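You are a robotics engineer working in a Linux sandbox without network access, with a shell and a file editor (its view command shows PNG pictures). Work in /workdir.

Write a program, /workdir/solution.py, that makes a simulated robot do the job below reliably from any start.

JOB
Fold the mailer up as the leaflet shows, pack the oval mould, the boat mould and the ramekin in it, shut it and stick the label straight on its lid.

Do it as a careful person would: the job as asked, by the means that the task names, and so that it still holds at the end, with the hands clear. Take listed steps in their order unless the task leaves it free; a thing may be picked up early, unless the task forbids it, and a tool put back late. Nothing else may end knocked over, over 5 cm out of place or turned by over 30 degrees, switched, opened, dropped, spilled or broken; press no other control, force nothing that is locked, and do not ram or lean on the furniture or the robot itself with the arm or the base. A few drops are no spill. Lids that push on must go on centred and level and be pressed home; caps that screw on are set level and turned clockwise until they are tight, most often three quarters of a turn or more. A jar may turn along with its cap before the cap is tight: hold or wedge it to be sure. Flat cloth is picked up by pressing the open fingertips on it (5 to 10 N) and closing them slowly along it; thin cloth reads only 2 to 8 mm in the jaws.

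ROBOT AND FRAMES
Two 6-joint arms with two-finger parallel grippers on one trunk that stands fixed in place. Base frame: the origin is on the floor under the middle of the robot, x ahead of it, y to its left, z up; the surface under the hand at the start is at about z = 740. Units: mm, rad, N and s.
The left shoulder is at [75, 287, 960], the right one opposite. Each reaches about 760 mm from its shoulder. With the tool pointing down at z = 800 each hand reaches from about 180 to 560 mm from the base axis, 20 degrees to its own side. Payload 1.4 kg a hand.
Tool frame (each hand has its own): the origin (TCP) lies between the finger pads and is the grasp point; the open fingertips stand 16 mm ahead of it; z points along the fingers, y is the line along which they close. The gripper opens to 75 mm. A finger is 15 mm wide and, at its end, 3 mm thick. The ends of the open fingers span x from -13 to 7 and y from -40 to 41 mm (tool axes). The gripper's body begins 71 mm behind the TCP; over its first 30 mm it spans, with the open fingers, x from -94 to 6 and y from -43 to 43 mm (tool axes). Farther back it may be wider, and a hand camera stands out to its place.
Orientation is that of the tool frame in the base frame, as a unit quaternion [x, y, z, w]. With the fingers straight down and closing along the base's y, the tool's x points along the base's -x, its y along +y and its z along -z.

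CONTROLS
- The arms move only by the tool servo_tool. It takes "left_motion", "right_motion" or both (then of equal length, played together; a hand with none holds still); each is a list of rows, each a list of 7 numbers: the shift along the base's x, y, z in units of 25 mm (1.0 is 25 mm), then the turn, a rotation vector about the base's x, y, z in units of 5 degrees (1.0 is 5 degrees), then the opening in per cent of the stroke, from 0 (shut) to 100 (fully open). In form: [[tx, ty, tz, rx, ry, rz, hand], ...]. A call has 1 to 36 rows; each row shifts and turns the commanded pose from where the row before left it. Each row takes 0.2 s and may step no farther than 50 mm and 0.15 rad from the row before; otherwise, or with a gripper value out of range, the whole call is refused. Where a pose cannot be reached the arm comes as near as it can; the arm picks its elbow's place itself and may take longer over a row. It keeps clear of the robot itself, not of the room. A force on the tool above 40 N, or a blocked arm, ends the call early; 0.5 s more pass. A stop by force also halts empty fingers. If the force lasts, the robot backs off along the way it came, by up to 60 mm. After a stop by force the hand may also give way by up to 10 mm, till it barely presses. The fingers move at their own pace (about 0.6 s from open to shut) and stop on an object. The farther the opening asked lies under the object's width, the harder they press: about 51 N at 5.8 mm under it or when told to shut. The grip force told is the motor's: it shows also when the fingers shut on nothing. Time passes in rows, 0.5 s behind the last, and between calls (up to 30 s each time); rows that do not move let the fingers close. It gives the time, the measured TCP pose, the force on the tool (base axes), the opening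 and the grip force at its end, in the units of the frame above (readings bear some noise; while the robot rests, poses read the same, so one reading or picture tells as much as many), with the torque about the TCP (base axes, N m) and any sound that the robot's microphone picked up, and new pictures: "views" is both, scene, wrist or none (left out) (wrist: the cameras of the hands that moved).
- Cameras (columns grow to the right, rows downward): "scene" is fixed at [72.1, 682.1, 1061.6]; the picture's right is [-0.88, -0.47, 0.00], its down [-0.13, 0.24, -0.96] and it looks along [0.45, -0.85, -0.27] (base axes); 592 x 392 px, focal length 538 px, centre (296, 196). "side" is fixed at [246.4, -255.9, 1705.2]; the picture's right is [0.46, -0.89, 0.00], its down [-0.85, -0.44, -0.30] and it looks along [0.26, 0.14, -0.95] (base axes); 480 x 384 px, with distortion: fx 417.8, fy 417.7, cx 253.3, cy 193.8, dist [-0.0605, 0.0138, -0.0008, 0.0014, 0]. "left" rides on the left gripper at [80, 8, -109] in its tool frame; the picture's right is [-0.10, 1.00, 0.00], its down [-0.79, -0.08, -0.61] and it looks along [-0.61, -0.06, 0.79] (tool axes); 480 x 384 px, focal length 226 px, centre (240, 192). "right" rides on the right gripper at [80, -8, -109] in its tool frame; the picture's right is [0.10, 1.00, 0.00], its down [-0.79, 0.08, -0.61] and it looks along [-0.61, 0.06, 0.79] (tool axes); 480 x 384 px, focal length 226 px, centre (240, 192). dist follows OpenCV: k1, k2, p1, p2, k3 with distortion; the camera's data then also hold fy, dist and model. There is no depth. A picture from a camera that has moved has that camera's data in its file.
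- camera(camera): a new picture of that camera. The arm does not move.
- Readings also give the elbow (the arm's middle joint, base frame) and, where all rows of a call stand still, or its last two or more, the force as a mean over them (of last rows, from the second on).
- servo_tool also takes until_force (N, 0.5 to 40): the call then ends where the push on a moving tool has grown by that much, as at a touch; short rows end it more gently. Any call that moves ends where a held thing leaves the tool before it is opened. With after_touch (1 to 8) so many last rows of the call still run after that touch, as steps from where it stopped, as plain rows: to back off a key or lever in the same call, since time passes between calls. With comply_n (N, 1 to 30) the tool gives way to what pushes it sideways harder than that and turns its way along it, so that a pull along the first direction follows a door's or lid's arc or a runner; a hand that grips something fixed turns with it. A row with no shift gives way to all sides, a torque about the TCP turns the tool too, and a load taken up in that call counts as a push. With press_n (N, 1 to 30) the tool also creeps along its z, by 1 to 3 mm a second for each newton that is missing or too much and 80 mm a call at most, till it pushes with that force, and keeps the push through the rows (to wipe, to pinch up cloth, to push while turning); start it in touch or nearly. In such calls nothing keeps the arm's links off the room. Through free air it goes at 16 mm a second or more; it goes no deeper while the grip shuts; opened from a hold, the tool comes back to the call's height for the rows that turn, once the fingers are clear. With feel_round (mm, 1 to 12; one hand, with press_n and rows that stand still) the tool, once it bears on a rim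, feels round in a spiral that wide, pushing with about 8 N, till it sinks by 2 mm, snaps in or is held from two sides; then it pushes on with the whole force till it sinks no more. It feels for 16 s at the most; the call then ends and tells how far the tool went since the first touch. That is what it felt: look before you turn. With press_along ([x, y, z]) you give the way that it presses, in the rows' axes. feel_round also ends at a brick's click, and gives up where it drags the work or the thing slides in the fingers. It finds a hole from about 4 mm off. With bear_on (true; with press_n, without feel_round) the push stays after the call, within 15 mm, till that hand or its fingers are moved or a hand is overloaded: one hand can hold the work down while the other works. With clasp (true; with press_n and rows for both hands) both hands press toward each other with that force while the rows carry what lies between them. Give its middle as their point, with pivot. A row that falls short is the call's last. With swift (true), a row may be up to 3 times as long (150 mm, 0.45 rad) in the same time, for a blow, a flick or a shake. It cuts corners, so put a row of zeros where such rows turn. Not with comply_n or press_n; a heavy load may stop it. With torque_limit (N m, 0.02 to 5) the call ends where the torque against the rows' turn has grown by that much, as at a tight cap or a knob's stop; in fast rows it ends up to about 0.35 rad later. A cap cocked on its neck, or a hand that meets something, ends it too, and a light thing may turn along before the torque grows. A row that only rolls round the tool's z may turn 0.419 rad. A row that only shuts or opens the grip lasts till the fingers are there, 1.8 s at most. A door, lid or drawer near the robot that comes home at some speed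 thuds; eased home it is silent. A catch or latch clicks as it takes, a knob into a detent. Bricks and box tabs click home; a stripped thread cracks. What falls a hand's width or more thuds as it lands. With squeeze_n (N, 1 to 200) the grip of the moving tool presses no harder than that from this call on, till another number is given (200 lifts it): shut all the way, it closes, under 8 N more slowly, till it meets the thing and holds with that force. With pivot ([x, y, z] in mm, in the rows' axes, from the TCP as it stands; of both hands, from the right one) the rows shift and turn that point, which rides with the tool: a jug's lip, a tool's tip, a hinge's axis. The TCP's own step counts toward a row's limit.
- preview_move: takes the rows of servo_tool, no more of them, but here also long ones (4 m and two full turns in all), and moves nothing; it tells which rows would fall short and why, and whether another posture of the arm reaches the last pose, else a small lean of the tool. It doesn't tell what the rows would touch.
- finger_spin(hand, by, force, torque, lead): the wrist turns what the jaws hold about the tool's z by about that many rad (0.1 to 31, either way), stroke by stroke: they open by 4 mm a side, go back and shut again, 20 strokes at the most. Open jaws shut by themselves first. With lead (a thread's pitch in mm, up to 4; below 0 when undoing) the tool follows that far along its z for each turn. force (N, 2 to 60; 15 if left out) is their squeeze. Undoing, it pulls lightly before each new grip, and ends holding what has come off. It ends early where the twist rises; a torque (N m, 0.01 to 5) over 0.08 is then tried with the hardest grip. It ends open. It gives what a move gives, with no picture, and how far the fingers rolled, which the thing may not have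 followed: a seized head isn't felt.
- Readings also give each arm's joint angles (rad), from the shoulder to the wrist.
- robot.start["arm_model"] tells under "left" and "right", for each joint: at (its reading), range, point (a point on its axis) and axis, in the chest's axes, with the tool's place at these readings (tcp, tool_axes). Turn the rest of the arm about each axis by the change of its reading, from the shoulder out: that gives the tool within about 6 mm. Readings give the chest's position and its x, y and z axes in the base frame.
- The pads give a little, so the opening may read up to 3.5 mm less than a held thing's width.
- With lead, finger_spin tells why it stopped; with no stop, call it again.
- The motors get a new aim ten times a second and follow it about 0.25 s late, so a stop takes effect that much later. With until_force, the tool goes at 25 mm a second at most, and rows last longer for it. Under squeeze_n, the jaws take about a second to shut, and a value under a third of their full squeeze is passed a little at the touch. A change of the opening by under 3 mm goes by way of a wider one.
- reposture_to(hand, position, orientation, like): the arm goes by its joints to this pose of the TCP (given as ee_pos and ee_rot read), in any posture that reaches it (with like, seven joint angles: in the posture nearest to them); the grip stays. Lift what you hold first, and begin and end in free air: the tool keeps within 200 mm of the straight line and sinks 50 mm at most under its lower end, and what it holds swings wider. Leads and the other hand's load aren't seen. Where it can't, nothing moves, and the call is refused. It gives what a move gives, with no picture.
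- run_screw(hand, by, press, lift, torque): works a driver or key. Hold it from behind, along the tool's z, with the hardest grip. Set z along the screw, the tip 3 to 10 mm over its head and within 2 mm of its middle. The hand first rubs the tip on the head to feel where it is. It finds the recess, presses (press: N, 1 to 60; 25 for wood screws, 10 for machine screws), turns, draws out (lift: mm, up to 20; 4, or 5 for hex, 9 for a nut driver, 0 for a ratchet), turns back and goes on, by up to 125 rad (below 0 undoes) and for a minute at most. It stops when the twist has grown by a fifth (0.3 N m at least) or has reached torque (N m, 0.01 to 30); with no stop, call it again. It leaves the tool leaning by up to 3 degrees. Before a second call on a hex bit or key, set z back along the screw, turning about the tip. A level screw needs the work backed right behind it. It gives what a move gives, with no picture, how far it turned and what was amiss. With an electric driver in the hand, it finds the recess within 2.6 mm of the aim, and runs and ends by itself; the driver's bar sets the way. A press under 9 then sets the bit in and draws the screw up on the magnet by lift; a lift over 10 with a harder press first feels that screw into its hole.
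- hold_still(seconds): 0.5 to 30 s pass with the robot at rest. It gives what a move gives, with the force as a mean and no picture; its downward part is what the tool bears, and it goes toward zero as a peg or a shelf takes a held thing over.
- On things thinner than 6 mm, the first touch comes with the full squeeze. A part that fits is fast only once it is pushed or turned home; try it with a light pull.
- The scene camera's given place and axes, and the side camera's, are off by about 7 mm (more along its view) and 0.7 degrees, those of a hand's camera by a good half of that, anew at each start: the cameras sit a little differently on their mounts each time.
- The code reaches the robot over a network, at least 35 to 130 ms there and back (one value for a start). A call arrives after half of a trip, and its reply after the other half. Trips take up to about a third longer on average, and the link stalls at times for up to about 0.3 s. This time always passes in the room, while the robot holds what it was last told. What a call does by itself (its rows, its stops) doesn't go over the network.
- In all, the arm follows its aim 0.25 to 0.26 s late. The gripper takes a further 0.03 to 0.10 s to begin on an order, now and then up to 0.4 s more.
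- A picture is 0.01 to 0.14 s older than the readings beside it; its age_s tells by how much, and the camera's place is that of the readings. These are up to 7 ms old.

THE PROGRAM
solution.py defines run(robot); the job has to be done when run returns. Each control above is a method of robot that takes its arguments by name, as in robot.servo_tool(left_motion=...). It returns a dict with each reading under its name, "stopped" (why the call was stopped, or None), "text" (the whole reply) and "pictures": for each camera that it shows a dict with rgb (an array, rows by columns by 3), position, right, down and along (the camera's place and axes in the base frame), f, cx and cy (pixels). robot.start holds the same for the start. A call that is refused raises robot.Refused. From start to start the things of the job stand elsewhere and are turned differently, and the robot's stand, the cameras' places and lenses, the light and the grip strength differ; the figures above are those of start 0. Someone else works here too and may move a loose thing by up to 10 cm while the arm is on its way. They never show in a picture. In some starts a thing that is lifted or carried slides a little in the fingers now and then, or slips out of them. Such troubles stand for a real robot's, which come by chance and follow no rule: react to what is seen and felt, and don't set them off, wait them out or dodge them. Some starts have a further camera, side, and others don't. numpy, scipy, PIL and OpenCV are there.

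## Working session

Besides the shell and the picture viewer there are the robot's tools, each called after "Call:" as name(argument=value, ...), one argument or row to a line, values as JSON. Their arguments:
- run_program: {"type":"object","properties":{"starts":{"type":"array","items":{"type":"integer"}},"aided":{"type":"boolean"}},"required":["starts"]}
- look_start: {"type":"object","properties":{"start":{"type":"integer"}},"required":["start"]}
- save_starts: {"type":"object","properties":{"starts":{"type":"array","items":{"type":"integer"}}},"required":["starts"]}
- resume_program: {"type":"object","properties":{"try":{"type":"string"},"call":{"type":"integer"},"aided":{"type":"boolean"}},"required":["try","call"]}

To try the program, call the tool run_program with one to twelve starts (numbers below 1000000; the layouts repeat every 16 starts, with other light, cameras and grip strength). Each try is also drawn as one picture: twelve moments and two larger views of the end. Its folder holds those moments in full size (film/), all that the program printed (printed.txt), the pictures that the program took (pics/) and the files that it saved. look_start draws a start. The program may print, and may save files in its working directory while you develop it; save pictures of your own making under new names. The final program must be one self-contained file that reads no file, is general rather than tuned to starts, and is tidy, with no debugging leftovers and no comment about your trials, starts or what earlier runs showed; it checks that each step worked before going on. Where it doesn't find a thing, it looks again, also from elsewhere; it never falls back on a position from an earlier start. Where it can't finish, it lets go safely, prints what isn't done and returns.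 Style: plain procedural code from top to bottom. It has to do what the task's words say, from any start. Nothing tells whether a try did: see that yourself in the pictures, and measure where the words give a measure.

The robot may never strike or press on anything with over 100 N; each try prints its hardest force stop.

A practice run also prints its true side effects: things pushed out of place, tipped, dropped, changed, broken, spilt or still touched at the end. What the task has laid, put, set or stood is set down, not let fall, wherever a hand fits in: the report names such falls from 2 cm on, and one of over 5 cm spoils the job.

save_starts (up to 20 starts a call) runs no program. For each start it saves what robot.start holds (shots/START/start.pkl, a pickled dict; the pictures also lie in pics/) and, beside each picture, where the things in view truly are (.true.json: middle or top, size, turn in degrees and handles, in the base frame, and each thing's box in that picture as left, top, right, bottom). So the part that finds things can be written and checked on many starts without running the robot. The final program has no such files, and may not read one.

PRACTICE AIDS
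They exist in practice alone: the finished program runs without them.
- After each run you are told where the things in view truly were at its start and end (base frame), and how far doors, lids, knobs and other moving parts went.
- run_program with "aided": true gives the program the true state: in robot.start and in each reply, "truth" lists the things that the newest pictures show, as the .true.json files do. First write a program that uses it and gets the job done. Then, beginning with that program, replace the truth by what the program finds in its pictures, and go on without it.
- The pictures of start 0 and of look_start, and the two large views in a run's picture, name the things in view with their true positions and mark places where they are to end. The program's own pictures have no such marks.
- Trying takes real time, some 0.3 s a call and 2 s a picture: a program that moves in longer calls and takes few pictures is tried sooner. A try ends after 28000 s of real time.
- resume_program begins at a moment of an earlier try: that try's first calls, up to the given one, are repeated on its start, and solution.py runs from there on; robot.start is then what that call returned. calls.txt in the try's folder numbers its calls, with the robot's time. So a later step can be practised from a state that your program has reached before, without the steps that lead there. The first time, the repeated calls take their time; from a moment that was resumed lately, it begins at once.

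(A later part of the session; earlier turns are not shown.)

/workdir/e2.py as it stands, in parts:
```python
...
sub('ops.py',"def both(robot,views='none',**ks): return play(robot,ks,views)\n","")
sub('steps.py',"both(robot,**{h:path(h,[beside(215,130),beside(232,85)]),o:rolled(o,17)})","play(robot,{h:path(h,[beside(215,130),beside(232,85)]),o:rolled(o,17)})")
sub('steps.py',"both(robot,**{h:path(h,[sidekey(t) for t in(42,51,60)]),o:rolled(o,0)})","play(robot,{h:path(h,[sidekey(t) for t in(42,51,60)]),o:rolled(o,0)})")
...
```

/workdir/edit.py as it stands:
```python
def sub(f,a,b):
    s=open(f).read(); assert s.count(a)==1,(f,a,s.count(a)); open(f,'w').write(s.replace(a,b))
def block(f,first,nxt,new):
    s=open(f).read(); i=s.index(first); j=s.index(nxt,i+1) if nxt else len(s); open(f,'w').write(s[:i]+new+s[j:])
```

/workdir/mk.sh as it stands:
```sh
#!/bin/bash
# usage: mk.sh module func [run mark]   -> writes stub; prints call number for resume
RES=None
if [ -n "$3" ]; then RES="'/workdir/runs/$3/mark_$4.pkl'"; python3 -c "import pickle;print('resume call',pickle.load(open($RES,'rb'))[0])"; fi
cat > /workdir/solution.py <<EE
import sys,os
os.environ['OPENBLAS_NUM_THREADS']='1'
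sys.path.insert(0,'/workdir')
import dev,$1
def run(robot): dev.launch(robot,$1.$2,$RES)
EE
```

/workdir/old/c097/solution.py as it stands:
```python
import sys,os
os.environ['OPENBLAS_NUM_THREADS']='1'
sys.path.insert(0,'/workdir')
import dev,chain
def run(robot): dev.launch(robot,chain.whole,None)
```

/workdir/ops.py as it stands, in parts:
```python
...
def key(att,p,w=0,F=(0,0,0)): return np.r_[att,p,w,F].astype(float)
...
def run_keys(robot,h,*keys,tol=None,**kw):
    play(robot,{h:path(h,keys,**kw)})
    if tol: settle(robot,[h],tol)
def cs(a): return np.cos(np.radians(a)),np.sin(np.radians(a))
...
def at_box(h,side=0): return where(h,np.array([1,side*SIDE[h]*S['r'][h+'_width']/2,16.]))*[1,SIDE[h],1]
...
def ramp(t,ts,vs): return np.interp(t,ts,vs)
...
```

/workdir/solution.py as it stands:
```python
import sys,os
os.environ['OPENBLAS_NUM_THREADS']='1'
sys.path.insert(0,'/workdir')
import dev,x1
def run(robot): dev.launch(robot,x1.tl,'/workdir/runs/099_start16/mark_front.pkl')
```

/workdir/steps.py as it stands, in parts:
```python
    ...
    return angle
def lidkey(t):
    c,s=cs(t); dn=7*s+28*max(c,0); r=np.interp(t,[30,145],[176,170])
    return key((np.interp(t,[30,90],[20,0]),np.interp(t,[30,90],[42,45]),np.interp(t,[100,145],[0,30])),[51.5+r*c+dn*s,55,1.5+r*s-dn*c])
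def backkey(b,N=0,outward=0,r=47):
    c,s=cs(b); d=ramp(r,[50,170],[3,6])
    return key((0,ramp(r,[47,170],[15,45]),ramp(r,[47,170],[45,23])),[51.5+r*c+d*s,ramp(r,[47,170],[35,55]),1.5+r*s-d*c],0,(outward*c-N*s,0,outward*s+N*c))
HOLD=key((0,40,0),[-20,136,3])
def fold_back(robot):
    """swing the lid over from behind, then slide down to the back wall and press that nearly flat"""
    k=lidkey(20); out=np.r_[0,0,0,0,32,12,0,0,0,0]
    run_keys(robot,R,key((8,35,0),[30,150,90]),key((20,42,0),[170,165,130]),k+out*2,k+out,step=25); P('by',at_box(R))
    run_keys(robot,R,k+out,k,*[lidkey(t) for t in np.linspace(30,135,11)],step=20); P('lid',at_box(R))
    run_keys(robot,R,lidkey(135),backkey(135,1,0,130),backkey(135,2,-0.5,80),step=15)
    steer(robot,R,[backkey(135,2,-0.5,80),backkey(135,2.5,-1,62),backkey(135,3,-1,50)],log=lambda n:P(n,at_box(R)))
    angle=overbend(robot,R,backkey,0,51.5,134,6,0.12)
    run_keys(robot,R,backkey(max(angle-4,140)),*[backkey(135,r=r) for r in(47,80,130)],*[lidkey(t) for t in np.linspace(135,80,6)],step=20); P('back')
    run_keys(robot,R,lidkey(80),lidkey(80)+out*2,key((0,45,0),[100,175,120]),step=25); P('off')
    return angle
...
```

Call:
resume_program(
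  try="099_start16",
  call=175,
  aided=true,
)

```text
start 16: the program ran to its end; ended at 288 s after 1 calls; force stops 0; side effects: sb box left side is still touched; picture: runs/102_start16/film.png
truly, at the start (base frame, mm): mailer middle [385.0, -49.0, 741.0], turned -116.0 degrees; oval mould middle [408.0, -349.0, 749.0], turned 83.0 degrees; mailer inside top [389.0, -50.0, 743.0], turned -116.0 degrees; boat mould middle [366.0, 231.0, 748.0], turned 139.0 degrees; ramekin middle [589.0, 131.0, 751.0], turned 111.0 degrees; label middle [522.0, -366.0, 815.0], turned -82.0 degrees; mailer right wall top middle [319.0, -183.0, 741.0], turned to -0.0 degrees (shut 90.0, open 0.0); mailer right outer wall middle [333.0, -154.0, 741.0], turned to -0.0 degrees (shut 90.0, open 0.0); mailer right inner wall middle [305.0, -211.0, 741.0], turned to -0.0 degrees (shut 90.0, open 0.0); mailer right back ear middle [408.0, -180.0, 741.0], turned to 0.0 degrees (shut 90.0, open 0.0); mailer front wall middle [313.0, -13.0, 741.0], turned to 0.0 degrees (shut 90.0, open 0.0); mailer left front ear middle [362.0, 83.0, 741.0], turned to -0.0 degrees (shut 90.0, open 0.0); mailer right front ear middle [267.0, -110.0, 741.0], turned to -0.0 degrees (shut 90.0, open 0.0); mailer right lid wing middle [485.0, -208.0, 741.0], turned to 0.0 degrees (shut 90.0, open 0.0); mailer back wall middle [457.0, -85.0, 741.0], turned to -0.0 degrees (shut 90.0, open 0.0); mailer left outer wall middle [438.0, 57.0, 741.0], turned to -0.0 degrees (shut 90.0, open 0.0)
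truly, at the end (base frame, mm): mailer middle [378.0, -5.0, 742.0], turned -93.0 degrees; oval mould middle [408.0, -349.0, 749.0], turned 83.0 degrees; mailer inside top [382.0, -5.0, 743.0], turned -93.0 degrees; boat mould middle [325.0, 266.0, 748.0], turned 150.0 degrees; ramekin middle [531.0, 181.0, 751.0], turned 43.0 degrees; label middle [522.0, -366.0, 815.0], turned -82.0 degrees; mailer left wall top middle [387.0, 145.0, 741.0], turned to 1.3 degrees (shut 90.0, open 0.0); mailer left outer wall middle [385.0, 113.0, 741.0], turned to -0.1 degrees (shut 90.0, open 0.0); mailer left inner wall middle [388.0, 176.0, 742.0], turned to -0.0 degrees (shut 90.0, open 0.0); mailer left front ear middle [305.0, 107.0, 742.0], turned to 0.0 degrees (shut 90.0, open 0.0); mailer right lid wing middle [532.0, -112.0, 742.0], turned to 0.1 degrees (shut 90.0, open 0.0); mailer left back ear middle [463.0, 98.0, 742.0], turned to 0.2 degrees (shut 90.0, open 0.0); mailer tuck flap middle [612.0, -18.0, 743.0], turned to 0.0 degrees (shut 90.0, open 0.0); mailer lid middle [537.0, -14.0, 742.0], turned to 0.1 degrees (shut 90.0, open 0.0); leaflet middle [749.0, -65.0, 873.0], turned -90.0 degrees; mailer front wall middle [298.0, 0.0, 742.0], turned to 0.0 degrees (shut 90.0, open 0.0)
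truly, parts that move: mailer right wall top turns from 90 (shut) to 0 (open) degrees: -0 at the start, -0 to 0.4 on the way, 0.3 at the end; mailer right outer wall turns from 90 (shut) to 0 (open) degrees: -0 at the start, -0 to 0.2 on the way, 0.2 at the end; mailer right inner wall turns from 90 (shut) to 0 (open) degrees: -0 at the start, -0 to -0 on the way, -0 at the end; mailer right back ear turns from 90 (shut) to 0 (open) degrees: 0 at the start, 0 to 0.1 on the way, 0.1 at the end; mailer front wall turns from 90 (shut) to 0 (open) degrees: 0 at the start, -0.2 to 0.6 on the way, 0 at the end; mailer left front ear turns from 90 (shut) to 0 (open) degrees: -0 at the start, -0 to -0 on the way, 0 at the end; mailer right front ear turns from 90 (shut) to 0 (open) degrees: -0 at the start, -0 to 0.1 on the way, 0 at the end; mailer right lid wing turns from 90 (shut) to 0 (open) degrees: 0 at the start, 0 to 0.1 on the way, 0.1 at the end
```

```bash
cd /workdir && tail -5 runs/102_start16/out.txt; cat > /tmp/e.py <<'E'
from edit import sub,block
block('steps.py','def lidkey(t):','def backkey(','''def lidkey(t):
    c,s=cs(t); dn=7*s+35*max(c,0); r=ramp(t,[30,145],[170,166])
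    return key((ramp(t,[30,90],[20,0]),ramp(t,[50,90],[52,45]),ramp(t,[100,145],[0,30])),[51.5+r*c+dn*s,43,1.5+r*s-dn*c])
''')
sub('steps.py','ramp(r,[47,170],[35,55])','ramp(r,[47,170],[35,43])')
sub('steps.py',"k=lidkey(20); out=np.r_[0,0,0,0,32,12,0,0,0,0]","k=lidkey(20); out=np.r_[0,0,0,0,40,14,0,0,0,0]")
sub('steps.py',"""    run_keys(robot,R,k+out,k,*[lidkey(t) for t in np.linspace(30,135,11)],step=20); P('lid',at_box(R))
""","""    run_keys(robot,R,k+out,k,*[lidkey(t) for t in(30,40,50)],step=15,still=0); P('lid',at_box(R))
    run_keys(robot,R,*[lidkey(t) for t in np.linspace(50,135,9)],step=20); P('lid',at_box(R))
""")
E
python3 /tmp/e.py; python3 dry.py 0 9f | cut -c1-900
```

```text
                                                                                                                                   ~~~~^^^^^^^^^^
KeyError: 'unsure'

176 MARK end
176 END real 5 cpu 1 sim 288.4
== 0 264 0 29 park:l table -2; sweep_ear:arms -10; roll_side:arms -4; tuck:arms -2; stow:r table 2; stow:l table 1; take_label:r feeder -2
== 9f 354 -45 25 park:l table -2; sweep_ear:arms -10; roll_side:arms -4; tuck:arms -2; stow:r table 2; stow:l table 1; take_label:r feeder -2
```

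```bash
cd /workdir && cat cal.py find.py room.py
```

```text
from core import *
from vis import *
MOUNT={'left':pose(rotv([-0.496,-0.5479,1.6017]),[80.12,7.89,-108.47]),'right':pose(rotv([-0.5337,-0.4839,1.4153]),[79.84,-7.92,-109.5])}
FINGER=np.array([[5,26.6,-61],[5,21.3,-42],[5,12.2,-22],[5,6,-3],[5.5,2.9,16],[5.5,0.1,16],[-3.5,-0.2,16],[-10.7,-1.1,5],[-45.8,1.2,-33]])
FLAT=frames({})
def nudge(T,x): return T@pose(rotv(np.radians(x[:3])),x[3:6])
def planar(x,y,a): return pose(rotv([0,0,np.radians(a)]),[x,y,TABLE])
def heading(B): return np.degrees(np.arctan2(B[1,0],B[0,0]))
def arm_hulls(h):
    T,P,A=fk(h,joints(h)); cube=np.array([[a,b,c] for a in(-1,1) for b in(-1,1) for c in(-1,1)],float)
    out=[at(T,H) for H in hand_hulls(S['r'][h+'_width'])]+[at(T,np.r_[cube*16+[88,0,-118],cube*6+[-20,0,-118]])]
    return out+[np.r_[P[2]+cube*38,P[3]+cube*38],np.r_[P[3]+cube*35,P[4]+cube*35,P[4]*1.9-P[5]*0.9+cube*30]]
def view_of(h,pic):
    M=S[h].get('mount',MOUNT[h]); C=true_pose(h)@M
    own=np.zeros((384,480),np.uint8); draw_hulls(own,M,hand_hulls(S['r'][h+'_width']))
    mask=cv2.dilate(own,np.ones((9,9) if 'mount' in S[h] else (25,25))); mask[:4]=mask[-4:]=1; mask[:,:4]=mask[:,-4:]=1
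    other=np.zeros_like(own); draw_hulls(other,C,arm_hulls(OTHER[h])); mask|=cv2.dilate(other,np.ones((9,9)))
    return dict(h=h,rgb=pic['rgb'],f=cardness(pic['rgb']),mask=mask,q=S[h]['q']+sag(h,S[h]['q']),C=C,width=S['r'][h+'_width'])
def look(robot,h):
    for _ in range(5):
        before=six(S['r'],h); take(robot.hold_still(seconds=0.5))
        if np.abs(six(S['r'],h)-before).max()<0.006: break
    r=robot.camera(camera=h); return view_of(h,r['pictures'][h])
def balanced(rgb):
    """a hand camera's picture with its colour cast taken off, judged by the grey of the gripper"""
    a=cv2.GaussianBlur(rgb.astype(np.float32),(0,0),0.8)+3
    grey=np.median(a[345:380,170:310].reshape(-1,3),0); return a*(grey.mean()/grey*[0.98,0.98,1.04])**0.7
def chroma(rgb):
    a=balanced(rgb); total=a.sum(2); return (a[...,0]-a[...,1])/total,(a[...,1]-a[...,2])/total,total
def colours(rgb):
    """where a picture shows card, and where the green table"""
    rg,gb,total=chroma(rgb)
    return (rg>0.04)&(gb>0.035)&(gb<rg*2.2)&(total>70),(rg<-0.04)&(gb>0)
def fit_mount(h,views):
    t=np.concatenate([k+(np.arange(n)+1)/(n+1) for k,n in enumerate([4,4,4,5,3,3,3,5])]); k=t.astype(int)
    D=FINGER[k+1]-FINGER[k]; P=FINGER[k]+D*(t-k)[:,None]+[0,37.45,0]
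    P=np.r_[P,P*[1,-1,1]]; D=np.r_[D,-D*[1,-1,1]]; M=MOUNT[h]
    d=proj(M,P+D*0.01)-proj(M,P); n=np.c_[-d[:,1],d[:,0]]/np.linalg.norm(d,axis=1)[:,None]
    fs=[cv2.GaussianBlur(v['rgb'].astype(np.float32),(0,0),0.6)@np.float32([0.7,1,-0.7]) for v in views if v['width']>73]
    g=np.arange(-11,11.1,1.); ts=np.stack(np.meshgrid(g,g,g[::2]),-1).reshape(-1,3)
    Q=((P-M[:3,3])@M[:3,:3])[None]-ts[:,None]; U=Q[...,:2]/Q[...,2:]*FOC+CEN; score=0
    for f in fs:
        f=np.log(np.maximum(cv2.GaussianBlur(f,(0,0),0.8),0)+10); s=lambda U:map_coordinates(f,[U[...,1],U[...,0]],order=1)
        score=score+np.clip(s(U+2*n)-s(U-2*n),0,0.5).sum(1)
    x=np.r_[0,0,0,ts[score.argmax()]]
    for reach in (4,3,2,2,2):
        u=proj(nudge(M,x),P); found=[find_edges(-f,u,n,reach) for f in fs]
        off=np.array([o for o,_ in found]); w=np.array([g>12 for _,g in found])/np.sqrt(1+(off/(reach/4))**2)/np.sqrt(len(fs))
        x=solve(lambda x:np.r_[((((proj(nudge(M,x),P)-u)*n).sum(1)-off)*w).ravel(),x*[2,2,2,.2,.2,.2]],x,1)
    return nudge(M,x)
def blank_distance():
    m=MASKS.max(0); m=cv2.morphologyEx(m,cv2.MORPH_CLOSE,np.ones((5,5)))
    return cv2.distanceTransform(1-m,cv2.DIST_L2,5)-cv2.distanceTransform(m,cv2.DIST_L2,5)
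BLANK=blank_distance()
def blank_gap(p): return map_coordinates(BLANK,[p[...,1]+400,p[...,0]+400],order=1,mode='nearest')
def on_plane(C,u,z):
    d=rays(C,u); return C[:3,3]+d*((z-C[2,3])/np.minimum(d[:,2],-0.05))[:,None]
def card_contour(v):
    """pixels where the largest patch of card borders on the green table, and pixels within that patch"""
    card,green=colours(v['rgb']); card=cv2.morphologyEx(np.uint8(card&(v['mask']==0)),cv2.MORPH_OPEN,np.ones((5,5)))
    n,lab,stats,_=cv2.connectedComponentsWithStats(card)
    if n<2 or stats[1:,4].max()<1500: return None
    card=np.uint8(np.isin(lab,1+np.flatnonzero(stats[1:,4]>0.15*stats[1:,4].max())))
    edge=(card>cv2.erode(card,np.ones((3,3))))&(cv2.dilate(np.uint8(green),np.ones((7,7)))>0)&(cv2.dilate(v['mask'],np.ones((5,5)))==0)
    pick=lambda m,n:np.argwhere(m)[:,::-1][::max(1,int(m.sum())//n)].astype(float)
    return pick(edge,150),pick(card>0,60)
def find_blank(v):
    """the flat blank's pose, searched for over the whole table"""
    found=card_contour(v)
    if found is None or len(found[0])<40: return None
    edge,inside=found; E=on_plane(v['C'],edge,TABLE+THICK)[:,:2]; I=on_plane(v['C'],inside,TABLE+THICK)[:,:2]
    g=np.stack(np.meshgrid(np.arange(200,600,12.),np.arange(-300,230,12.)),-1).reshape(-1,1,2); best=[]
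    for a in np.arange(-60,61,6.):
        R=planar(0,0,a)[:2,:2]; cost=np.minimum(np.abs(blank_gap((E[::2]-g)@R)),25).mean(1)+np.clip(blank_gap((I-g)@R),0,25).mean(1)
        best.append((cost.min(),*g[cost.argmin(),0],a))
    fits=[rough_fit(v,planar(*b[1:]),edge) for b in sorted(best)[:4]]
    cost,C=min(fits,key=lambda f:f[0])
    return C if cost<1.5 else None
def rough_fit(v,B,edge,scales=(12,8,6,4,3,2,2)):
    C=inv(B)@v['C']; x=np.zeros(6)
    def gaps(x):
        Cx=nudge(C,x); P=on_plane(Cx,edge,THICK); return blank_gap(P)*FOC/np.linalg.norm(P-Cx[:3,3],axis=1)
    for c in scales:
        for _ in range(2):
            w=1/np.sqrt(1+(gaps(x)/c)**2); x=solve(lambda x:np.r_[gaps(x)*w,x*np.repeat([0.5,0.06],3)*c],x,1,0.05)
    return np.median(np.abs(gaps(x))),nudge(C,x)
def match_edges(v,F,C,reach):
    i,loc,u,n,seen,oncard,_=edge_points(F,C); k=np.clip(np.int32(u),0,[479,383])
    ok=np.flatnonzero(seen&~oncard&(v['mask'][k[:,1],k[:,0]]==0))
    off,g=find_edges(v['f'],u[ok],n[ok],reach); good=g>6; k=ok[good]
    return i[k],loc[k],u[k]+n[k]*off[good,None],n[k],len(ok)
def edge_gaps(F,C,m):
    T=F[m[0]]; return ((proj(C,np.einsum('ijk,ik->ij',T[:,:3,:3],m[1])+T[:,:3,3])-m[2])*m[3]).sum(1)
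def fine_fit(v,C):
    for reach in (5,4,3,2,2):
        m=match_edges(v,FLAT,C,reach); w=1/np.sqrt(1+(edge_gaps(FLAT,C,m)/(reach/4))**2)
        C=nudge(C,solve(lambda x:np.r_[edge_gaps(FLAT,nudge(C,x),m)*w,x*0.1],np.zeros(6),1))
    good=np.abs(edge_gaps(FLAT,C,m))<0.8
    return C,tuple(a[good] for a in m[:4]),good.sum()/max(m[4],1)
def fit_arms(views,B):
    """joint offsets, camera leans and the blank's pose that explain all views together"""
    def unpack(x): return {h:(np.radians(x[3+12*k:9+12*k]),nudge(S[h]['mount'],x[9+12*k:15+12*k])) for k,h in enumerate(HANDS)},planar(*x[:3])
    def cost(x,pixels):
        arms,B=unpack(x); out=[]
        for v in views:
            off,M=arms[v['h']]; T=fk(v['h'],v['q']+off)[0]; C=inv(B)@T@M
            if pixels: out.append(edge_gaps(FLAT,C,v['match'])*3/np.sqrt(len(v['match'][0])))
            out.append(np.r_[at(inv(C),[0,0,0])-at(inv(v['seen']),[0,0,0]),logr(C[:3,:3].T@v['seen'][:3,:3])*150]*(0.15 if pixels else 0.5))
            out.append((T[:3,3]-fk(v['h'],v['q'])[0][:3,3])/25)
        return np.concatenate(out+[x[3:]/np.tile([2,4,4,5,3,4,.3,.3,.3,.6,.6,.6],2)])
    x=np.r_[B[0,3],B[1,3],heading(B),np.zeros(24)]
    x=solve(lambda x:cost(x,True),solve(lambda x:cost(x,False),x,3),2)
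    arms,B=unpack(x)
    for v in views: v['rms']=np.sqrt(np.mean(edge_gaps(FLAT,inv(B)@fk(v['h'],v['q']+arms[v['h']][0])[0]@arms[v['h']][1],v['match'])**2))
    return arms,B
def gaze(h,az,tilt,roll,target,dist):
    """tool pose whose camera has the target in the free part of its picture"""
    T=tool(az,tilt,roll,[0,0,0]); C=T@MOUNT[h]; d=C[:3,:3]@[0,-0.36,0.93]
    return shifted(T,np.array(target)-d*dist-C[:3,3])
def rest(h): return tool(-20*SIDE[h],15,0,[330,230*SIDE[h],930])
def measure_blank(v,B=None):
    C=None
    if B is not None:
        found=card_contour(v)
        if found is not None and len(found[0])>30:
            cost,C=rough_fit(v,B,found[0]); C=C if cost<1.5 else None
    C=find_blank(v) if C is None else C
    if C is None: return False
    v['seen'],v['match'],share=fine_fit(v,C); v['share']=share
    return share>0.45 and len(v['match'][0])>50
def flatten(B): return planar(B[0,3],B[1,3],heading(B))
def calibrate(robot):
    views=[]; every=[]
    for x,y,z,tilt in ((275,200,1000,-2),(400,210,990,16),(330,120,960,10)):
        if views and y<150: break
        play(robot,{h:track(h,[tool(-8*SIDE[h],tilt,0,[x,SIDE[h]*y-40,z])],grip=75,step=40,still=2) for h in HANDS})
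        for h in HANDS:
            v=look(robot,h); every.append(v)
            if measure_blank(v): views.append(v)
    if not views: raise RuntimeError('the mailer is not to be seen')
    for h in HANDS: S[h]['mount']=fit_mount(h,[v for v in every if v['h']==h])
    arms,B=fit_arms(views,flatten(views[0]['C']@inv(views[0]['seen'])))
    for h in HANDS: S[h]['off']=arms[h][0]; S[h]['aim']=true_pose(h)
    for h in HANDS:
        s=SIDE[h]; az=np.degrees(np.arctan2(B[1,3]-300*s,B[0,3]-60)); o=OTHER[h]
        for k,(da,tilt,roll,y,dist) in enumerate([(0,30,0,30,260),(-25,40,-65,60,230),(-20,20,20,70,240),(25,25,50,0,250)]):
            T=gaze(h,az+da*s,tilt,roll*s,at(B,[20,y*s,0]),dist)
            T=shifted(T,[0,0,max(0,TABLE+75-at(T,TIP)[2])])
            if ik(h,T,joints(h))[1]>3: print('skip',h,k); continue
            tracks={h:track(h,[T],step=40,rstep=0.13,still=2)}
            if k==0: tracks[o]=track(o,[shifted(rest(o),[0,-60*s+B[1,3]/2,0])],step=40,rstep=0.13)
            play(robot,tracks); v=look(robot,h); every.append(v)
            if measure_blank(v,B): views.append(v)
    for h in HANDS: S[h]['mount']=fit_mount(h,[v for v in every if v['h']==h])
    arms,B=fit_arms(views,B)
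    for h in HANDS: S[h]['off'],S[h]['mount']=arms[h]; S[h]['aim']=true_pose(h)
    S['box']=B
    for v in every: v['C']=fk(v['h'],v['q']+S[v['h']]['off'])[0]@S[v['h']]['mount']
    S['views']=every
    print('cal',len(every),[(v['h'][0],len(v['match'][0]),round(float(v['share']),2),round(float(v['rms']),1)) for v in views],B[:2,3].round(1),round(heading(B),1),*[np.degrees(S[h]['off']).round(1) for h in HANDS])
from cal import *
MOULDS={'oval':(40.5,27,19),'boat':(41,17,17),'ramekin':(26,26,22)}
CELL=3.0
GRID=np.stack(np.meshgrid(np.arange(130,860,CELL),np.arange(-680,560,CELL),indexing='ij'),-1)
PATCH=np.stack(np.meshgrid(*[np.arange(-22,23)*CELL]*2,indexing='ij'),-1)
def mean_over(image,shape): return cv2.filter2D(image,-1,np.float32(shape/shape.sum()))
def tinted(v):
    if 'grey' not in v:
        rg,gb,total=chroma(v['rgb']); green=(rg<-0.035)&(gb>0.015)
        v.update(grey=np.clip((0.075-gb-0.5*np.abs(rg))/0.065,0,1),green=green,light=total/np.median(total[green] if green.any() else total))
    return v
def from_above(v,image,z,outside=0):
    P=np.dstack([GRID,np.full(GRID.shape[:2],z)]); u=proj(v['C'],P).astype(np.float32)
    return cv2.remap(np.where(v['mask']>0,outside,image).astype(np.float32),u[...,0],u[...,1],cv2.INTER_LINEAR,borderValue=outside)
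def on_grid(image,p): return map_coordinates(image,np.moveaxis((p[...,:2]-GRID[0,0])/CELL,-1,0),order=1,mode='nearest')
def find_table(views):
    """the frame of the table's front right corner"""
    front=[]; right=[]
    for v in map(tinted,views):
        top=cv2.morphologyEx(np.float32(v['green']),cv2.MORPH_OPEN,np.ones((5,5))); soft=cv2.GaussianBlur(top,(0,0),2)
        rim=(top>cv2.erode(top,np.ones((3,3))))&(cv2.dilate(v['mask'],np.ones((7,7)))==0)&(cv2.dilate(v['grey'],np.ones((7,7)))>0.5)
        u=np.argwhere(rim)[:,::-1]; n=np.c_[cv2.Sobel(soft,-1,1,0)[rim],cv2.Sobel(soft,-1,0,1)[rim]]; n/=np.linalg.norm(n,axis=1)[:,None]+1e-6
        p=on_plane(v['C'],u,TABLE); d=on_plane(v['C'],u+np.c_[-n[:,1],n[:,0]],TABLE)-p; d/=np.linalg.norm(d,axis=1)[:,None]+1e-6
        low=on_plane(v['C'],u,TABLE-25); near=np.linalg.norm(p-v['C'][:3,3],axis=1)<650
        front.append(np.where(low[:,:1]>p[:,:1],low,p)[near&(d[:,1]<-0.9),:2]); right.append(p[near&(d[:,0]>0.9)&(p[:,1]<-250),:2])
    front=np.concatenate(front); right=np.concatenate(right)
    if len(front)<100 or len(right)<30: return None
    def peak(x):
        g=np.arange(x.min(),x.max()+1); votes=np.exp(-((x[:,None]-g)/3)**2).sum(0); return votes.max(),g[votes.argmax()]
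    (_,x),a=max((peak(front[::3]@planar(0,0,a)[:2,0]),a) for a in np.arange(-5,5.1,0.25))
    R=planar(0,0,a)[:2,:2]
    return planar(*R@[x,peak(right@R[:,1])[1]],a)
def bare_map(views,B):
    """for each place the distance from anything but bare table and the flat blank"""
    votes=total=0
    for v in map(tinted,views):
        d=np.linalg.norm(GRID-v['C'][:2,3],axis=-1); weight=from_above(v,np.ones_like(v['grey']),TABLE)/(1+(d/(v['C'][2,3]-TABLE))**2)**3
        votes=votes+weight*from_above(v,v['green'],TABLE); total=total+weight
    card=blank_gap((GRID-B[:2,3])@B[:2,:2])<8
    bare=cv2.morphologyEx(np.uint8((votes>0.5*total)&(total>1e-3)|card),cv2.MORPH_CLOSE,cv2.getStructuringElement(cv2.MORPH_ELLIPSE,(11,11)))
    return cv2.distanceTransform(bare,cv2.DIST_L2,5)*CELL
def mould_points(name):
    """the rim, and the ramekin's foot; a tin's outside mirrors the table and does not show"""
    a,b,h=MOULDS[name]; t=np.linspace(0,2*np.pi,72,endpoint=False); rim=np.c_[a*np.cos(t),b*np.sin(t),h+0*t]
    return np.r_[rim,rim*[0.93,0.93,0]] if name=='ramekin' else rim
def fit_mould(v,name,B,reaches=(7,5,3,2,2)):
    """match a mould's outline to the picture; gives its pose and the share of the outline that fits"""
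    t=np.linspace(0,2*np.pi,48,endpoint=False); n=np.c_[np.cos(t),np.sin(t)]; M=mould_points(name); C=v['C']
    moved=lambda x:B@pose(rotv([0,0,np.radians(x[2])]),[x[0],x[1],0]); x=np.zeros(4)
    for reach in reaches:
        P=M[(proj(C,at(moved(x),M))@n.T).argmax(0)]; u=proj(C,at(moved(x),P))+n*(0.7+x[3]); k=np.clip(np.int32(u),0,[479,383])
        off,g=find_edges(v['grey'],u,n,reach); ok=(g>0.25)&(v['mask'][k[:,1],k[:,0]]==0)
        gaps=lambda x:((proj(C,at(moved(x),P))-u)*n).sum(1)+0.7+x[3]-off
        w=ok/np.sqrt(1+(gaps(x)/(reach/3))**2); x=solve(lambda x:np.r_[gaps(x)*w,x*[0.03,0.03,0.02,6]],x,1,0.01)
    inside=map_coordinates(v['grey'],(u-n*3).T[::-1],order=1,mode='nearest')
    return moved(x),np.mean(ok*inside*np.exp(-(gaps(x)*np.linalg.norm(B[:3,3]-C[:3,3])/FOC/1.6)**2))
def find_mould(v,name,near=None,most=130):
    """the place in this view that looks most like the mould, and how well it does"""
    a,b,h=MOULDS[name]; grey=from_above(tinted(v),v['grey'],TABLE+h-3,0.4)
    turns=np.arange(-90,90,15) if a>b else [0]; scores=[]
    for t in turns:
        p=PATCH@planar(0,0,t)[:2,:2]; oval=lambda d:np.hypot(p[...,0]/(a+d),p[...,1]/(b+d))<1
        scores.append(mean_over(grey,oval(-2))-mean_over(grey,oval(11)&~oval(4)))
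    x,y=np.moveaxis((GRID-S['table'][:2,3])@S['table'][:2,:2],-1,0); ours=(x>5)&(y>10)&((y<800)|(S['bare']>10))&((x<390)|(y>650))
    if 'label' in S: ours&=np.abs((GRID-S['label'][:2,3])@S['label'][:2,:2]-[40,0]).max(-1)>68
    for other,B in S['moulds'].items(): ours&=(np.linalg.norm(GRID-B[:2,3],axis=-1)>35)|(other==name)
    score=np.max(scores,0)*ours*(np.linalg.norm(GRID-near[:2],axis=-1)<most if near is not None else 1); found=[(0,None)]
    for _ in range(5):
        i=np.unravel_index(score.argmax(),score.shape)
        if score[i]<0.45: break
        B=planar(*GRID[i],turns[np.argmax([s[i] for s in scores])]); B,share=fit_mould(v,name,B); score[np.linalg.norm(GRID-GRID[i],axis=-1)<25]=0
        light=np.median(map_coordinates(v['light'],proj(v['C'],at(B,mould_points(name)[:72]*[0.7,0.7,1])).T[::-1],order=1,mode='nearest'))
        found.append((share*on_grid(ours*1.,B[None,:2,3])[0]*(1 if (light<1.15)==(name=='boat') else 0.8),B))
    return max(found,key=lambda f:f[0])
def find_label(v,z=TABLE+75):
    """the label on its feeder: a white oblong on dark blue"""
    light=tinted(v)['light']; white=from_above(v,(light>1.6)&(v['grey']>0.5),z); blue=from_above(v,(chroma(v['rgb'])[1]<-0.005)&(light<1.3),z); best=(1.55,None)
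    for a in range(-80,81,4):
        x,y=np.moveaxis(PATCH@planar(0,0,a)[:2,:2],-1,0); y=np.abs(y)
        score=mean_over(white,(np.abs(x)<37)&(y<25))+mean_over(blue,(x>-5)&(x<54)&(y<41)&((x>40)|(y>28)))
        i=np.unravel_index(score.argmax(),score.shape); best=max(best,(score[i],raised(planar(*GRID[i],a),z-TABLE)),key=lambda b:b[0])
    return None if best[1] is None else fit_label(v,best[1],(6,5,4,2,2))
def label_outline():
    t=np.linspace(-0.85,0.85,12); o=np.ones(12)
    return np.r_[np.c_[38*t,26*o],np.c_[38*t,-26*o],np.c_[38*o,26*t],np.c_[-38*o,26*t]],np.repeat([[0,1],[0,-1],[1,0],[-1,0]],12,0)
def fit_label(v,B,reaches=(5,4,2,2),least=0.6):
    P,N=[np.c_[a,np.zeros(48)] for a in label_outline()]; C=v['C']; f=v['rgb'][...,2].astype(np.float32)
    moved=lambda x:B@pose(rotv([0,0,np.radians(x[2])]),[x[0],x[1],x[3]]); x=np.zeros(4)
    for reach in reaches:
        u=proj(C,at(moved(x),P)); t=proj(C,at(moved(x),P+np.cross([0,0,1],N)))-u; n=np.c_[-t[:,1],t[:,0]]/np.linalg.norm(t,axis=1)[:,None]
        n*=np.sign(((proj(C,at(moved(x),P+N))-u)*n).sum(1))[:,None]; off,g=find_edges(f,u,n,reach); k=np.clip(np.int32(u),0,[479,383]); ok=(g>15)&(v['mask'][k[:,1],k[:,0]]==0)
        gaps=lambda x:((proj(C,at(moved(x),P))-u)*n).sum(1)+0.35-off
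        w=ok/np.sqrt(1+(gaps(x)/(reach/3))**2); x=solve(lambda x:np.r_[gaps(x)*w,x*[0.03,0.03,0.03,0.3]],x,1,0.01)
    return moved(x) if np.mean(ok&(np.abs(gaps(x))<1))>least else None
from find import *
def box_gap(p,centre,half):
    d=np.abs(p-centre)-half; return np.linalg.norm(np.maximum(d,0),axis=-1)+np.minimum(d.max(-1),0)
def balls(h,q,w):
    """centres and radii of balls that stand for the arm; the first six are the fingers' ends"""
    T,P,A=fk(h,q); both=lambda p:[[x,s*y,z,r] for x,y,z,r in p for s in(1,-1)]
    hand=np.array(both([(1,w/2+1,14,3),(-6,w/2+2,-3,9),(-6,w/2+5,-22,12),(-24,w/2+3,-22,11),(-45,w/2+10,-45,16),(-82,w/2+14,-56,14),(-6,w/2+14,-52,14)])+both([(x,34,z,14) for x in(-82,-44,-6) for z in(-74,-90)])
        +[[88,8*SIDE[h],-118,23],[45,4*SIDE[h],-118,8],[-44,0,-135,32],[-44,0,-175,32]]+S[h].get('load',[]))
    arm=[P[4],P[4]+A[4]*40,P[3]+A[3]*12,P[3]-A[3]*12,*[P[3]+(P[2]-P[3])*t for t in(0.25,0.5,0.75,1)]]
    return np.r_[at(T,hand[:,:3]),arm],np.r_[hand[:,3],[38]*len(arm)]
def room_gap(h,q,w,spare=0,parts=False):
    """the arm's least distance from all that stands about; the first balls may be spared the table"""
    c,r=balls(h,q,w); p=at(inv(S['table']),c); gaps=dict(stand=box_gap(c,[0,0,821],[165,435,39])-r,wall=p[:,1]+15-r,table=(box_gap(p,[500,500,-15],[500,500,15])-r)[spare:])
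    gaps['leaflet']=np.maximum((398+0.45*p[:,2]-p[:,0])*0.9,p[:,1]-634)-r; gaps['neighbour']=np.max([803-p[:,1],on_grid(S['bare'],c)-5,p[:,2]-30],0)-r
    for name,B in S.get('moulds',{}).items():
        a,b,height=MOULDS[name][:3]
        if name!=S.get('wanted'): gaps[name]=box_gap(at(inv(B),c),0,[a-12,b-12,height-12])-12-r
    if S.get('standing'): p=at(inv(S['box']),c); gaps['box']=box_gap(p,[0,0,30],[55,90,31])-r
    if S.get('standing') and not S['ang'].get('lid'): gaps['lid']=box_gap(p,[54,0,135],[10,125,78])-r
    if 'label' in S: p=at(inv(S['label']),c); gaps['feeder']=np.minimum(box_gap(p,[45,0,-38],[59,60,38]),box_gap(p,0,[41,29,3]))-r
    return {k:round(float(g.min())) for k,g in gaps.items()} if parts else min(g.min() for g in gaps.values())
def arms_gap(h,q,w,other):
    c,r=balls(h,q,w); return (np.linalg.norm(c[:,None]-other[0],axis=-1)-r[:,None]-other[1]).min()-25
def reach(h,T,seed=None):
    """joint angles for a pose with some travel to spare, or None"""
    for q in ([seed] if seed is not None else [])+[[0.3,0.4,1.0,0.7,1.57,j] for j in(0,1.4,-1.4)]:
        q,e=ik(h,T,q,30)
        if e<0.5:
            read=q-S[h]['off']; return q if np.all((read>LO+0.04)&(read<HI-0.04)) and q[2]>0.42 else None
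def margin(h,poses,w):
    least=1e3; q=None
    for T in poses:
        q=reach(h,T,q)
        if q is None: return -1e3
        least=min(least,room_gap(h,q,w,6))
    return least
def between(h,q0,q1):
    n=int(max(np.abs(q1-q0).max()/0.13,np.linalg.norm((fk(h,q0)[0]-fk(h,q1)[0])[:3,3])/35))+1
    return [q0+(q1-q0)*k/n for k in range(1,n+1)]
DETOURS=sorted(([x,y,z] for x in(0,-50,50,-110,110) for y in(0,-60,60,-130,130) for z in(0,25,60,110,170)),key=np.linalg.norm)
def swing(h,T,grip=None):
    """rows that lead to a pose by turning all joints evenly, with the least detour that keeps the arm clear"""
    w=S[h]['grip'] if grip is None else grip; q0=ik(h,S[h]['aim'],joints(h))[0]; q1=reach(h,T,q0); q1=ik(h,T,q0)[0] if q1 is None else q1
    other=balls(OTHER[h],joints(OTHER[h]),S[OTHER[h]]['grip']); gap=lambda q:min(room_gap(h,q,w),arms_gap(h,q,w,other))
    ends=[(q,gap(q)-3) for q in(q0,q1)]; middle=(q0+q1)/2; best=(-1e9,None)
    for d in DETOURS:
        via=np.clip(ik(h,shifted(fk(h,middle)[0],d),middle,6)[0],LO+0.1,HI-0.1); way=between(h,q0,via)+between(h,via,q1); least=1e9
        for q in way:
            least=min(least,gap(q)-min(18,*[g+20*np.abs(q-end).max() for end,g in ends]))
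            if least<best[0]: break
        best=max(best,(least,way),key=lambda b:b[0])
        if least>0: break
    print('swing',h,d,round(best[0]),[round(g) for _,g in ends])
    return [(fk(h,q)[0],w,np.zeros(3)) for q in best[1]+[q1]]
def travel(robot,h,T,grip=None):
    r=play(robot,{h:swing(h,T,grip)})
    if S[h].get('unsure') and tip(h)[2]>TABLE+110 and not S[h].get('load'): fresh(robot,h); r=go(robot,h,T)
    return r
```

```bash
cd /workdir && ./mk.sh chain whole && cat sum.sh
```

```text
#!/bin/bash
# short summary of the newest run(s)
n=${1:-$(ls /workdir/runs | tail -1 | cut -c1-3)}
for d in /workdir/runs/${n}_*; do echo "== $(basename $d): $(grep ' MARK _' $d/out.txt | tail -1) | $(grep -h 'Error' $d/out.txt | tail -1 | cut -c1-100) | $(grep ' END' $d/out.txt) | stops $(grep -c 'STOP.*force' $d/out.txt) notes $(grep -c NOTE $d/out.txt)"; done
```

Call:
run_program(
  starts=[32,33,34,35,36,37,38,39,40,41,42,43],
  aided=true,
)

```text
start 32: the program ran to its end; ended at 1269 s after 725 calls; force stops 0; side effects: none; picture: runs/103_start32/film.png
truly, at the start (base frame, mm): mailer middle [385.0, -49.0, 741.0], turned -116.0 degrees; oval mould middle [408.0, -349.0, 749.0], turned 83.0 degrees; mailer inside top [389.0, -50.0, 743.0], turned -116.0 degrees; boat mould middle [366.0, 231.0, 748.0], turned 139.0 degrees; ramekin middle [589.0, 131.0, 751.0], turned 111.0 degrees; label middle [522.0, -366.0, 815.0], turned -82.0 degrees; mailer right inner wall middle [305.0, -211.0, 741.0], turned to -0.0 degrees (shut 90.0, open 0.0); mailer right wall top middle [319.0, -183.0, 741.0], turned to -0.0 degrees (shut 90.0, open 0.0); mailer right back ear middle [408.0, -180.0, 741.0], turned to 0.0 degrees (shut 90.0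, open 0.0); mailer right outer wall middle [333.0, -154.0, 741.0], turned to -0.0 degrees (shut 90.0, open 0.0); plain silver cup middle [318.0, 425.0, 753.0], turned -141.0 degrees; plain silver cup middle [318.0, 500.0, 753.0], turned -154.0 degrees; mailer right lid wing middle [485.0, -208.0, 741.0], turned to 0.0 degrees (shut 90.0, open 0.0); plain silver cup middle [318.0, 350.0, 753.0], turned -128.0 degrees; mailer right front ear middle [267.0, -110.0, 741.0], turned to -0.0 degrees (shut 90.0, open 0.0); fluted gold cup middle [394.0, 425.0, 753.0], turned -141.0 degrees
truly, at the end (base frame, mm): mailer middle [378.0, -10.0, 741.0], turned -90.0 degrees; oval mould middle [374.0, 39.0, 752.0], turned 98.0 degrees; mailer inside top [382.0, -10.0, 743.0], turned -90.0 degrees; boat mould middle [385.0, -57.0, 751.0], turned 78.0 degrees; ramekin middle [392.0, -15.0, 754.0], turned -12.0 degrees; label middle [374.0, -29.0, 799.0], turned -92.0 degrees; mailer right wall top middle [378.0, -95.0, 799.0], turned to 92.1 degrees (shut 90.0, open 0.0); mailer left wall top middle [379.0, 76.0, 799.0], turned to 94.2 degrees (shut 90.0, open 0.0); mailer right front ear middle [347.0, -95.0, 771.0], turned to 89.4 degrees (shut 90.0, open 0.0); mailer right outer wall middle [378.0, -98.0, 771.0], turned to 89.5 degrees (shut 90.0, open 0.0); plain silver cup middle [318.0, 350.0, 753.0], turned -128.0 degrees; mailer right lid wing middle [379.0, -86.0, 776.0], turned to 92.3 degrees (shut 90.0, open 0.0); mailer right inner wall middle [378.0, -91.0, 771.0], turned to 87.2 degrees (shut 90.0, open 0.0); mailer left front ear middle [347.0, 76.0, 771.0], turned to 89.4 degrees (shut 90.0, open 0.0); mailer left outer wall middle [379.0, 79.0, 771.0], turned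 to 89.5 degrees (shut 90.0, open 0.0); mailer left lid wing middle [379.0, 68.0, 776.0], turned to 89.1 degrees (shut 90.0, open 0.0)
truly, parts that move: mailer right inner wall turns from 90 (shut) to 0 (open) degrees: -0 at the start, -0 to 106.7 on the way, 87.2 at the end; mailer right wall top turns from 90 (shut) to 0 (open) degrees: -0 at the start, -0 to 99.1 on the way, 92.1 at the end; mailer right back ear turns from 90 (shut) to 0 (open) degrees: 0 at the start, -75.7 to 172 on the way, 89.5 at the end; mailer right outer wall turns from 90 (shut) to 0 (open) degrees: -0 at the start, -0 to 90.4 on the way, 89.5 at the end; mailer right lid wing turns from 90 (shut) to 0 (open) degrees: 0 at the start, 0 to 172 on the way, 92.3 at the end; mailer right front ear turns from 90 (shut) to 0 (open) degrees: -0 at the start, -76.2 to 164.5 on the way, 89.4 at the end; mailer left front ear turns from 90 (shut) to 0 (open) degrees: -0 at the start, -76.2 to 164.2 on the way, 89.4 at the end; mailer front wall turns from 90 (shut) to 0 (open) degrees: 0 at the start, 0 to 160.6 on the way, 84.8 at the end

start 33: the program ran to its end; ended at 1242 s after 746 calls; force stops 1, the hardest at 40 N; side effects: none; picture: runs/103_start33/film.png
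truly, at the start (base frame, mm): mailer middle [446.0, -3.0, 741.0], turned -92.0 degrees; oval mould middle [504.0, -376.0, 749.0], turned -16.0 degrees; mailer inside top [450.0, -3.0, 743.0], turned -92.0 degrees; boat mould middle [445.0, 265.0, 748.0], turned 95.0 degrees; ramekin middle [641.0, 185.0, 751.0], turned 122.0 degrees; label middle [591.0, -348.0, 815.0], turned -102.0 degrees; mailer left front ear middle [371.0, 107.0, 741.0], turned to -0.0 degrees (shut 90.0, open 0.0); mailer front wall middle [366.0, 0.0, 741.0], turned to 0.0 degrees (shut 90.0, open 0.0); mailer left outer wall middle [450.0, 115.0, 741.0], turned to -0.0 degrees (shut 90.0, open 0.0); mailer left wall top middle [451.0, 147.0, 741.0], turned to -0.0 degrees (shut 90.0, open 0.0); mailer left inner wall middle [452.0, 178.0, 741.0], turned to -0.0 degrees (shut 90.0, open 0.0); mailer right front ear middle [364.0, -108.0, 741.0], turned to -0.0 degrees (shut 90.0, open 0.0); mailer left back ear middle [529.0, 102.0, 741.0], turned to 0.0 degrees (shut 90.0, open 0.0); mailer back wall middle [527.0, -6.0, 741.0], turned to -0.0 degrees (shut 90.0, open 0.0); mailer right inner wall middle [441.0, -184.0, 741.0], turned to -0.0 degrees (shut 90.0, open 0.0); mailer right wall top middle [442.0, -153.0, 741.0], turned to -0.0 degrees (shut 90.0, open 0.0)
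truly, at the end (base frame, mm): mailer middle [404.0, -1.0, 741.0], turned -86.0 degrees; oval mould middle [395.0, 45.0, 752.0], turned 102.0 degrees; ramekin middle [419.0, -9.0, 754.0], turned 4.0 degrees; label middle [406.0, -38.0, 799.0], turned -89.0 degrees; mailer right wall top middle [409.0, -86.0, 799.0], turned to 92.3 degrees (shut 90.0, open 0.0); mailer right front ear middle [378.0, -88.0, 771.0], turned to 89.4 degrees (shut 90.0, open 0.0); mailer right outer wall middle [409.0, -89.0, 771.0], turned to 89.5 degrees (shut 90.0, open 0.0); mailer right lid wing middle [409.0, -77.0, 776.0], turned to 92.0 degrees (shut 90.0, open 0.0); mailer right inner wall middle [409.0, -82.0, 771.0], turned to 86.9 degrees (shut 90.0, open 0.0); mailer right back ear middle [437.0, -84.0, 769.0], turned to 89.5 degrees (shut 90.0, open 0.0); mailer left wall top middle [398.0, 84.0, 799.0], turned to 94.7 degrees (shut 90.0, open 0.0); plain silver cup middle [418.0, 350.0, 753.0], turned -128.0 degrees; mailer left front ear middle [367.0, 82.0, 771.0], turned to 89.4 degrees (shut 90.0, open 0.0); mailer left outer wall middle [398.0, 87.0, 771.0], turned to 89.5 degrees (shut 90.0, open 0.0); mailer left inner wall middle [398.0, 80.0, 771.0], turned to 84.6 degrees (shut 90.0, open 0.0); mailer left lid wing middle [400.0, 75.0, 776.0], turned to 92.0 degrees (shut 90.0, open 0.0)
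truly, parts that move: mailer left front ear turns from 90 (shut) to 0 (open) degrees: -0 at the start, -78.9 to 166 on the way, 89.4 at the end; mailer front wall turns from 90 (shut) to 0 (open) degrees: 0 at the start, 0 to 161.7 on the way, 84.8 at the end; mailer left outer wall turns from 90 (shut) to 0 (open) degrees: -0 at the start, -0.2 to 90.5 on the way, 89.5 at the end; mailer left wall top turns from 90 (shut) to 0 (open) degrees: -0 at the start, -0 to 99 on the way, 94.7 at the end; mailer left inner wall turns from 90 (shut) to 0 (open) degrees: -0 at the start, -0.1 to 110.2 on the way, 84.6 at the end; mailer right front ear turns from 90 (shut) to 0 (open) degrees: -0 at the start, -78.9 to 162.3 on the way, 89.4 at the end; mailer left back ear turns from 90 (shut) to 0 (open) degrees: 0 at the start, -60 to 165.7 on the way, 89.5 at the end; mailer back wall turns from 90 (shut) to 0 (open) degrees: -0 at the start, -0 to 158.8 on the way, 91.3 at the end

start 34: the program ran to its end; ended at 295 s after 154 calls; force stops 0; side effects: none; picture: runs/103_start34/film.png
truly, at the start (base frame, mm): mailer middle [351.0, 76.0, 741.0], turned -111.0 degrees; oval mould middle [383.0, -329.0, 749.0], turned -145.0 degrees; mailer inside top [355.0, 75.0, 743.0], turned -111.0 degrees; boat mould middle [555.0, 209.0, 748.0], turned -34.0 degrees; ramekin middle [365.0, 321.0, 751.0], turned 77.0 degrees; label middle [483.0, -357.0, 815.0], turned -72.0 degrees; mailer right inner wall middle [287.0, -93.0, 741.0], turned to -0.0 degrees (shut 90.0, open 0.0); mailer right wall top middle [298.0, -64.0, 741.0], turned to -0.0 degrees (shut 90.0, open 0.0); mailer left outer wall middle [393.0, 186.0, 741.0], turned to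 -0.0 degrees (shut 90.0, open 0.0); mailer left front ear middle [315.0, 205.0, 741.0], turned to -0.0 degrees (shut 90.0, open 0.0); mailer left wall top middle [404.0, 216.0, 741.0], turned to -0.0 degrees (shut 90.0, open 0.0); mailer right outer wall middle [309.0, -34.0, 741.0], turned to -0.0 degrees (shut 90.0, open 0.0); mailer right back ear middle [387.0, -52.0, 741.0], turned to 0.0 degrees (shut 90.0, open 0.0); mailer left inner wall middle [415.0, 246.0, 741.0], turned to -0.0 degrees (shut 90.0, open 0.0); mailer left back ear middle [463.0, 149.0, 741.0], turned to 0.0 degrees (shut 90.0, open 0.0); mailer front wall middle [276.0, 105.0, 741.0], turned to 0.0 degrees (shut 90.0, open 0.0)
truly, at the end (base frame, mm): mailer middle [376.0, -11.0, 742.0], turned -95.0 degrees; oval mould middle [383.0, -329.0, 749.0], turned -145.0 degrees; mailer inside top [380.0, -11.0, 743.0], turned -95.0 degrees; boat mould middle [555.0, 209.0, 748.0], turned -34.0 degrees; ramekin middle [365.0, 321.0, 751.0], turned 77.0 degrees; label middle [483.0, -357.0, 815.0], turned -72.0 degrees; mailer front wall middle [296.0, -4.0, 742.0], turned to 1.1 degrees (shut 90.0, open 0.0); mailer left outer wall middle [386.0, 106.0, 742.0], turned to 0.4 degrees (shut 90.0, open 0.0); mailer back wall middle [456.0, -18.0, 742.0], turned to -0.0 degrees (shut 90.0, open 0.0); mailer left front ear middle [306.0, 103.0, 742.0], turned to 0.0 degrees (shut 90.0, open 0.0); mailer left back ear middle [464.0, 90.0, 742.0], turned to 0.4 degrees (shut 90.0, open 0.0); mailer left wall top middle [388.0, 138.0, 742.0], turned to 0.2 degrees (shut 90.0, open 0.0); mailer right outer wall middle [366.0, -128.0, 742.0], turned to 0.4 degrees (shut 90.0, open 0.0); mailer left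 inner wall middle [391.0, 170.0, 742.0], turned to -0.0 degrees (shut 90.0, open 0.0); mailer right front ear middle [288.0, -111.0, 742.0], turned to -0.0 degrees (shut 90.0, open 0.0); mailer right inner wall middle [361.0, -192.0, 742.0], turned to -0.0 degrees (shut 90.0, open 0.0)
truly, parts that move: mailer right inner wall turns from 90 (shut) to 0 (open) degrees: -0 at the start, -0 to -0 on the way, -0 at the end; mailer right wall top turns from 90 (shut) to 0 (open) degrees: -0 at the start, -0 to 0.3 on the way, 0.2 at the end; mailer left outer wall turns from 90 (shut) to 0 (open) degrees: -0 at the start, -0 to 0.7 on the way, 0.4 at the end; mailer left front ear turns from 90 (shut) to 0 (open) degrees: -0 at the start, -0 to 0.1 on the way, 0 at the end; mailer left wall top turns from 90 (shut) to 0 (open) degrees: -0 at the start, -0 to 0.3 on the way, 0.2 at the end; mailer right outer wall turns from 90 (shut) to 0 (open) degrees: -0 at the start, -0 to 0.5 on the way, 0.4 at the end; mailer right back ear turns from 90 (shut) to 0 (open) degrees: 0 at the start, 0 to 0.2 on the way, 0.2 at the end; mailer left inner wall turns from 90 (shut) to 0 (open) degrees: -0 at the start, -0 to -0 on the way, -0 at the end

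start 35: the program ran to its end; ended at 1324 s after 762 calls; force stops 1, the hardest at 40 N; side effects: none; picture: runs/103_start35/film.png
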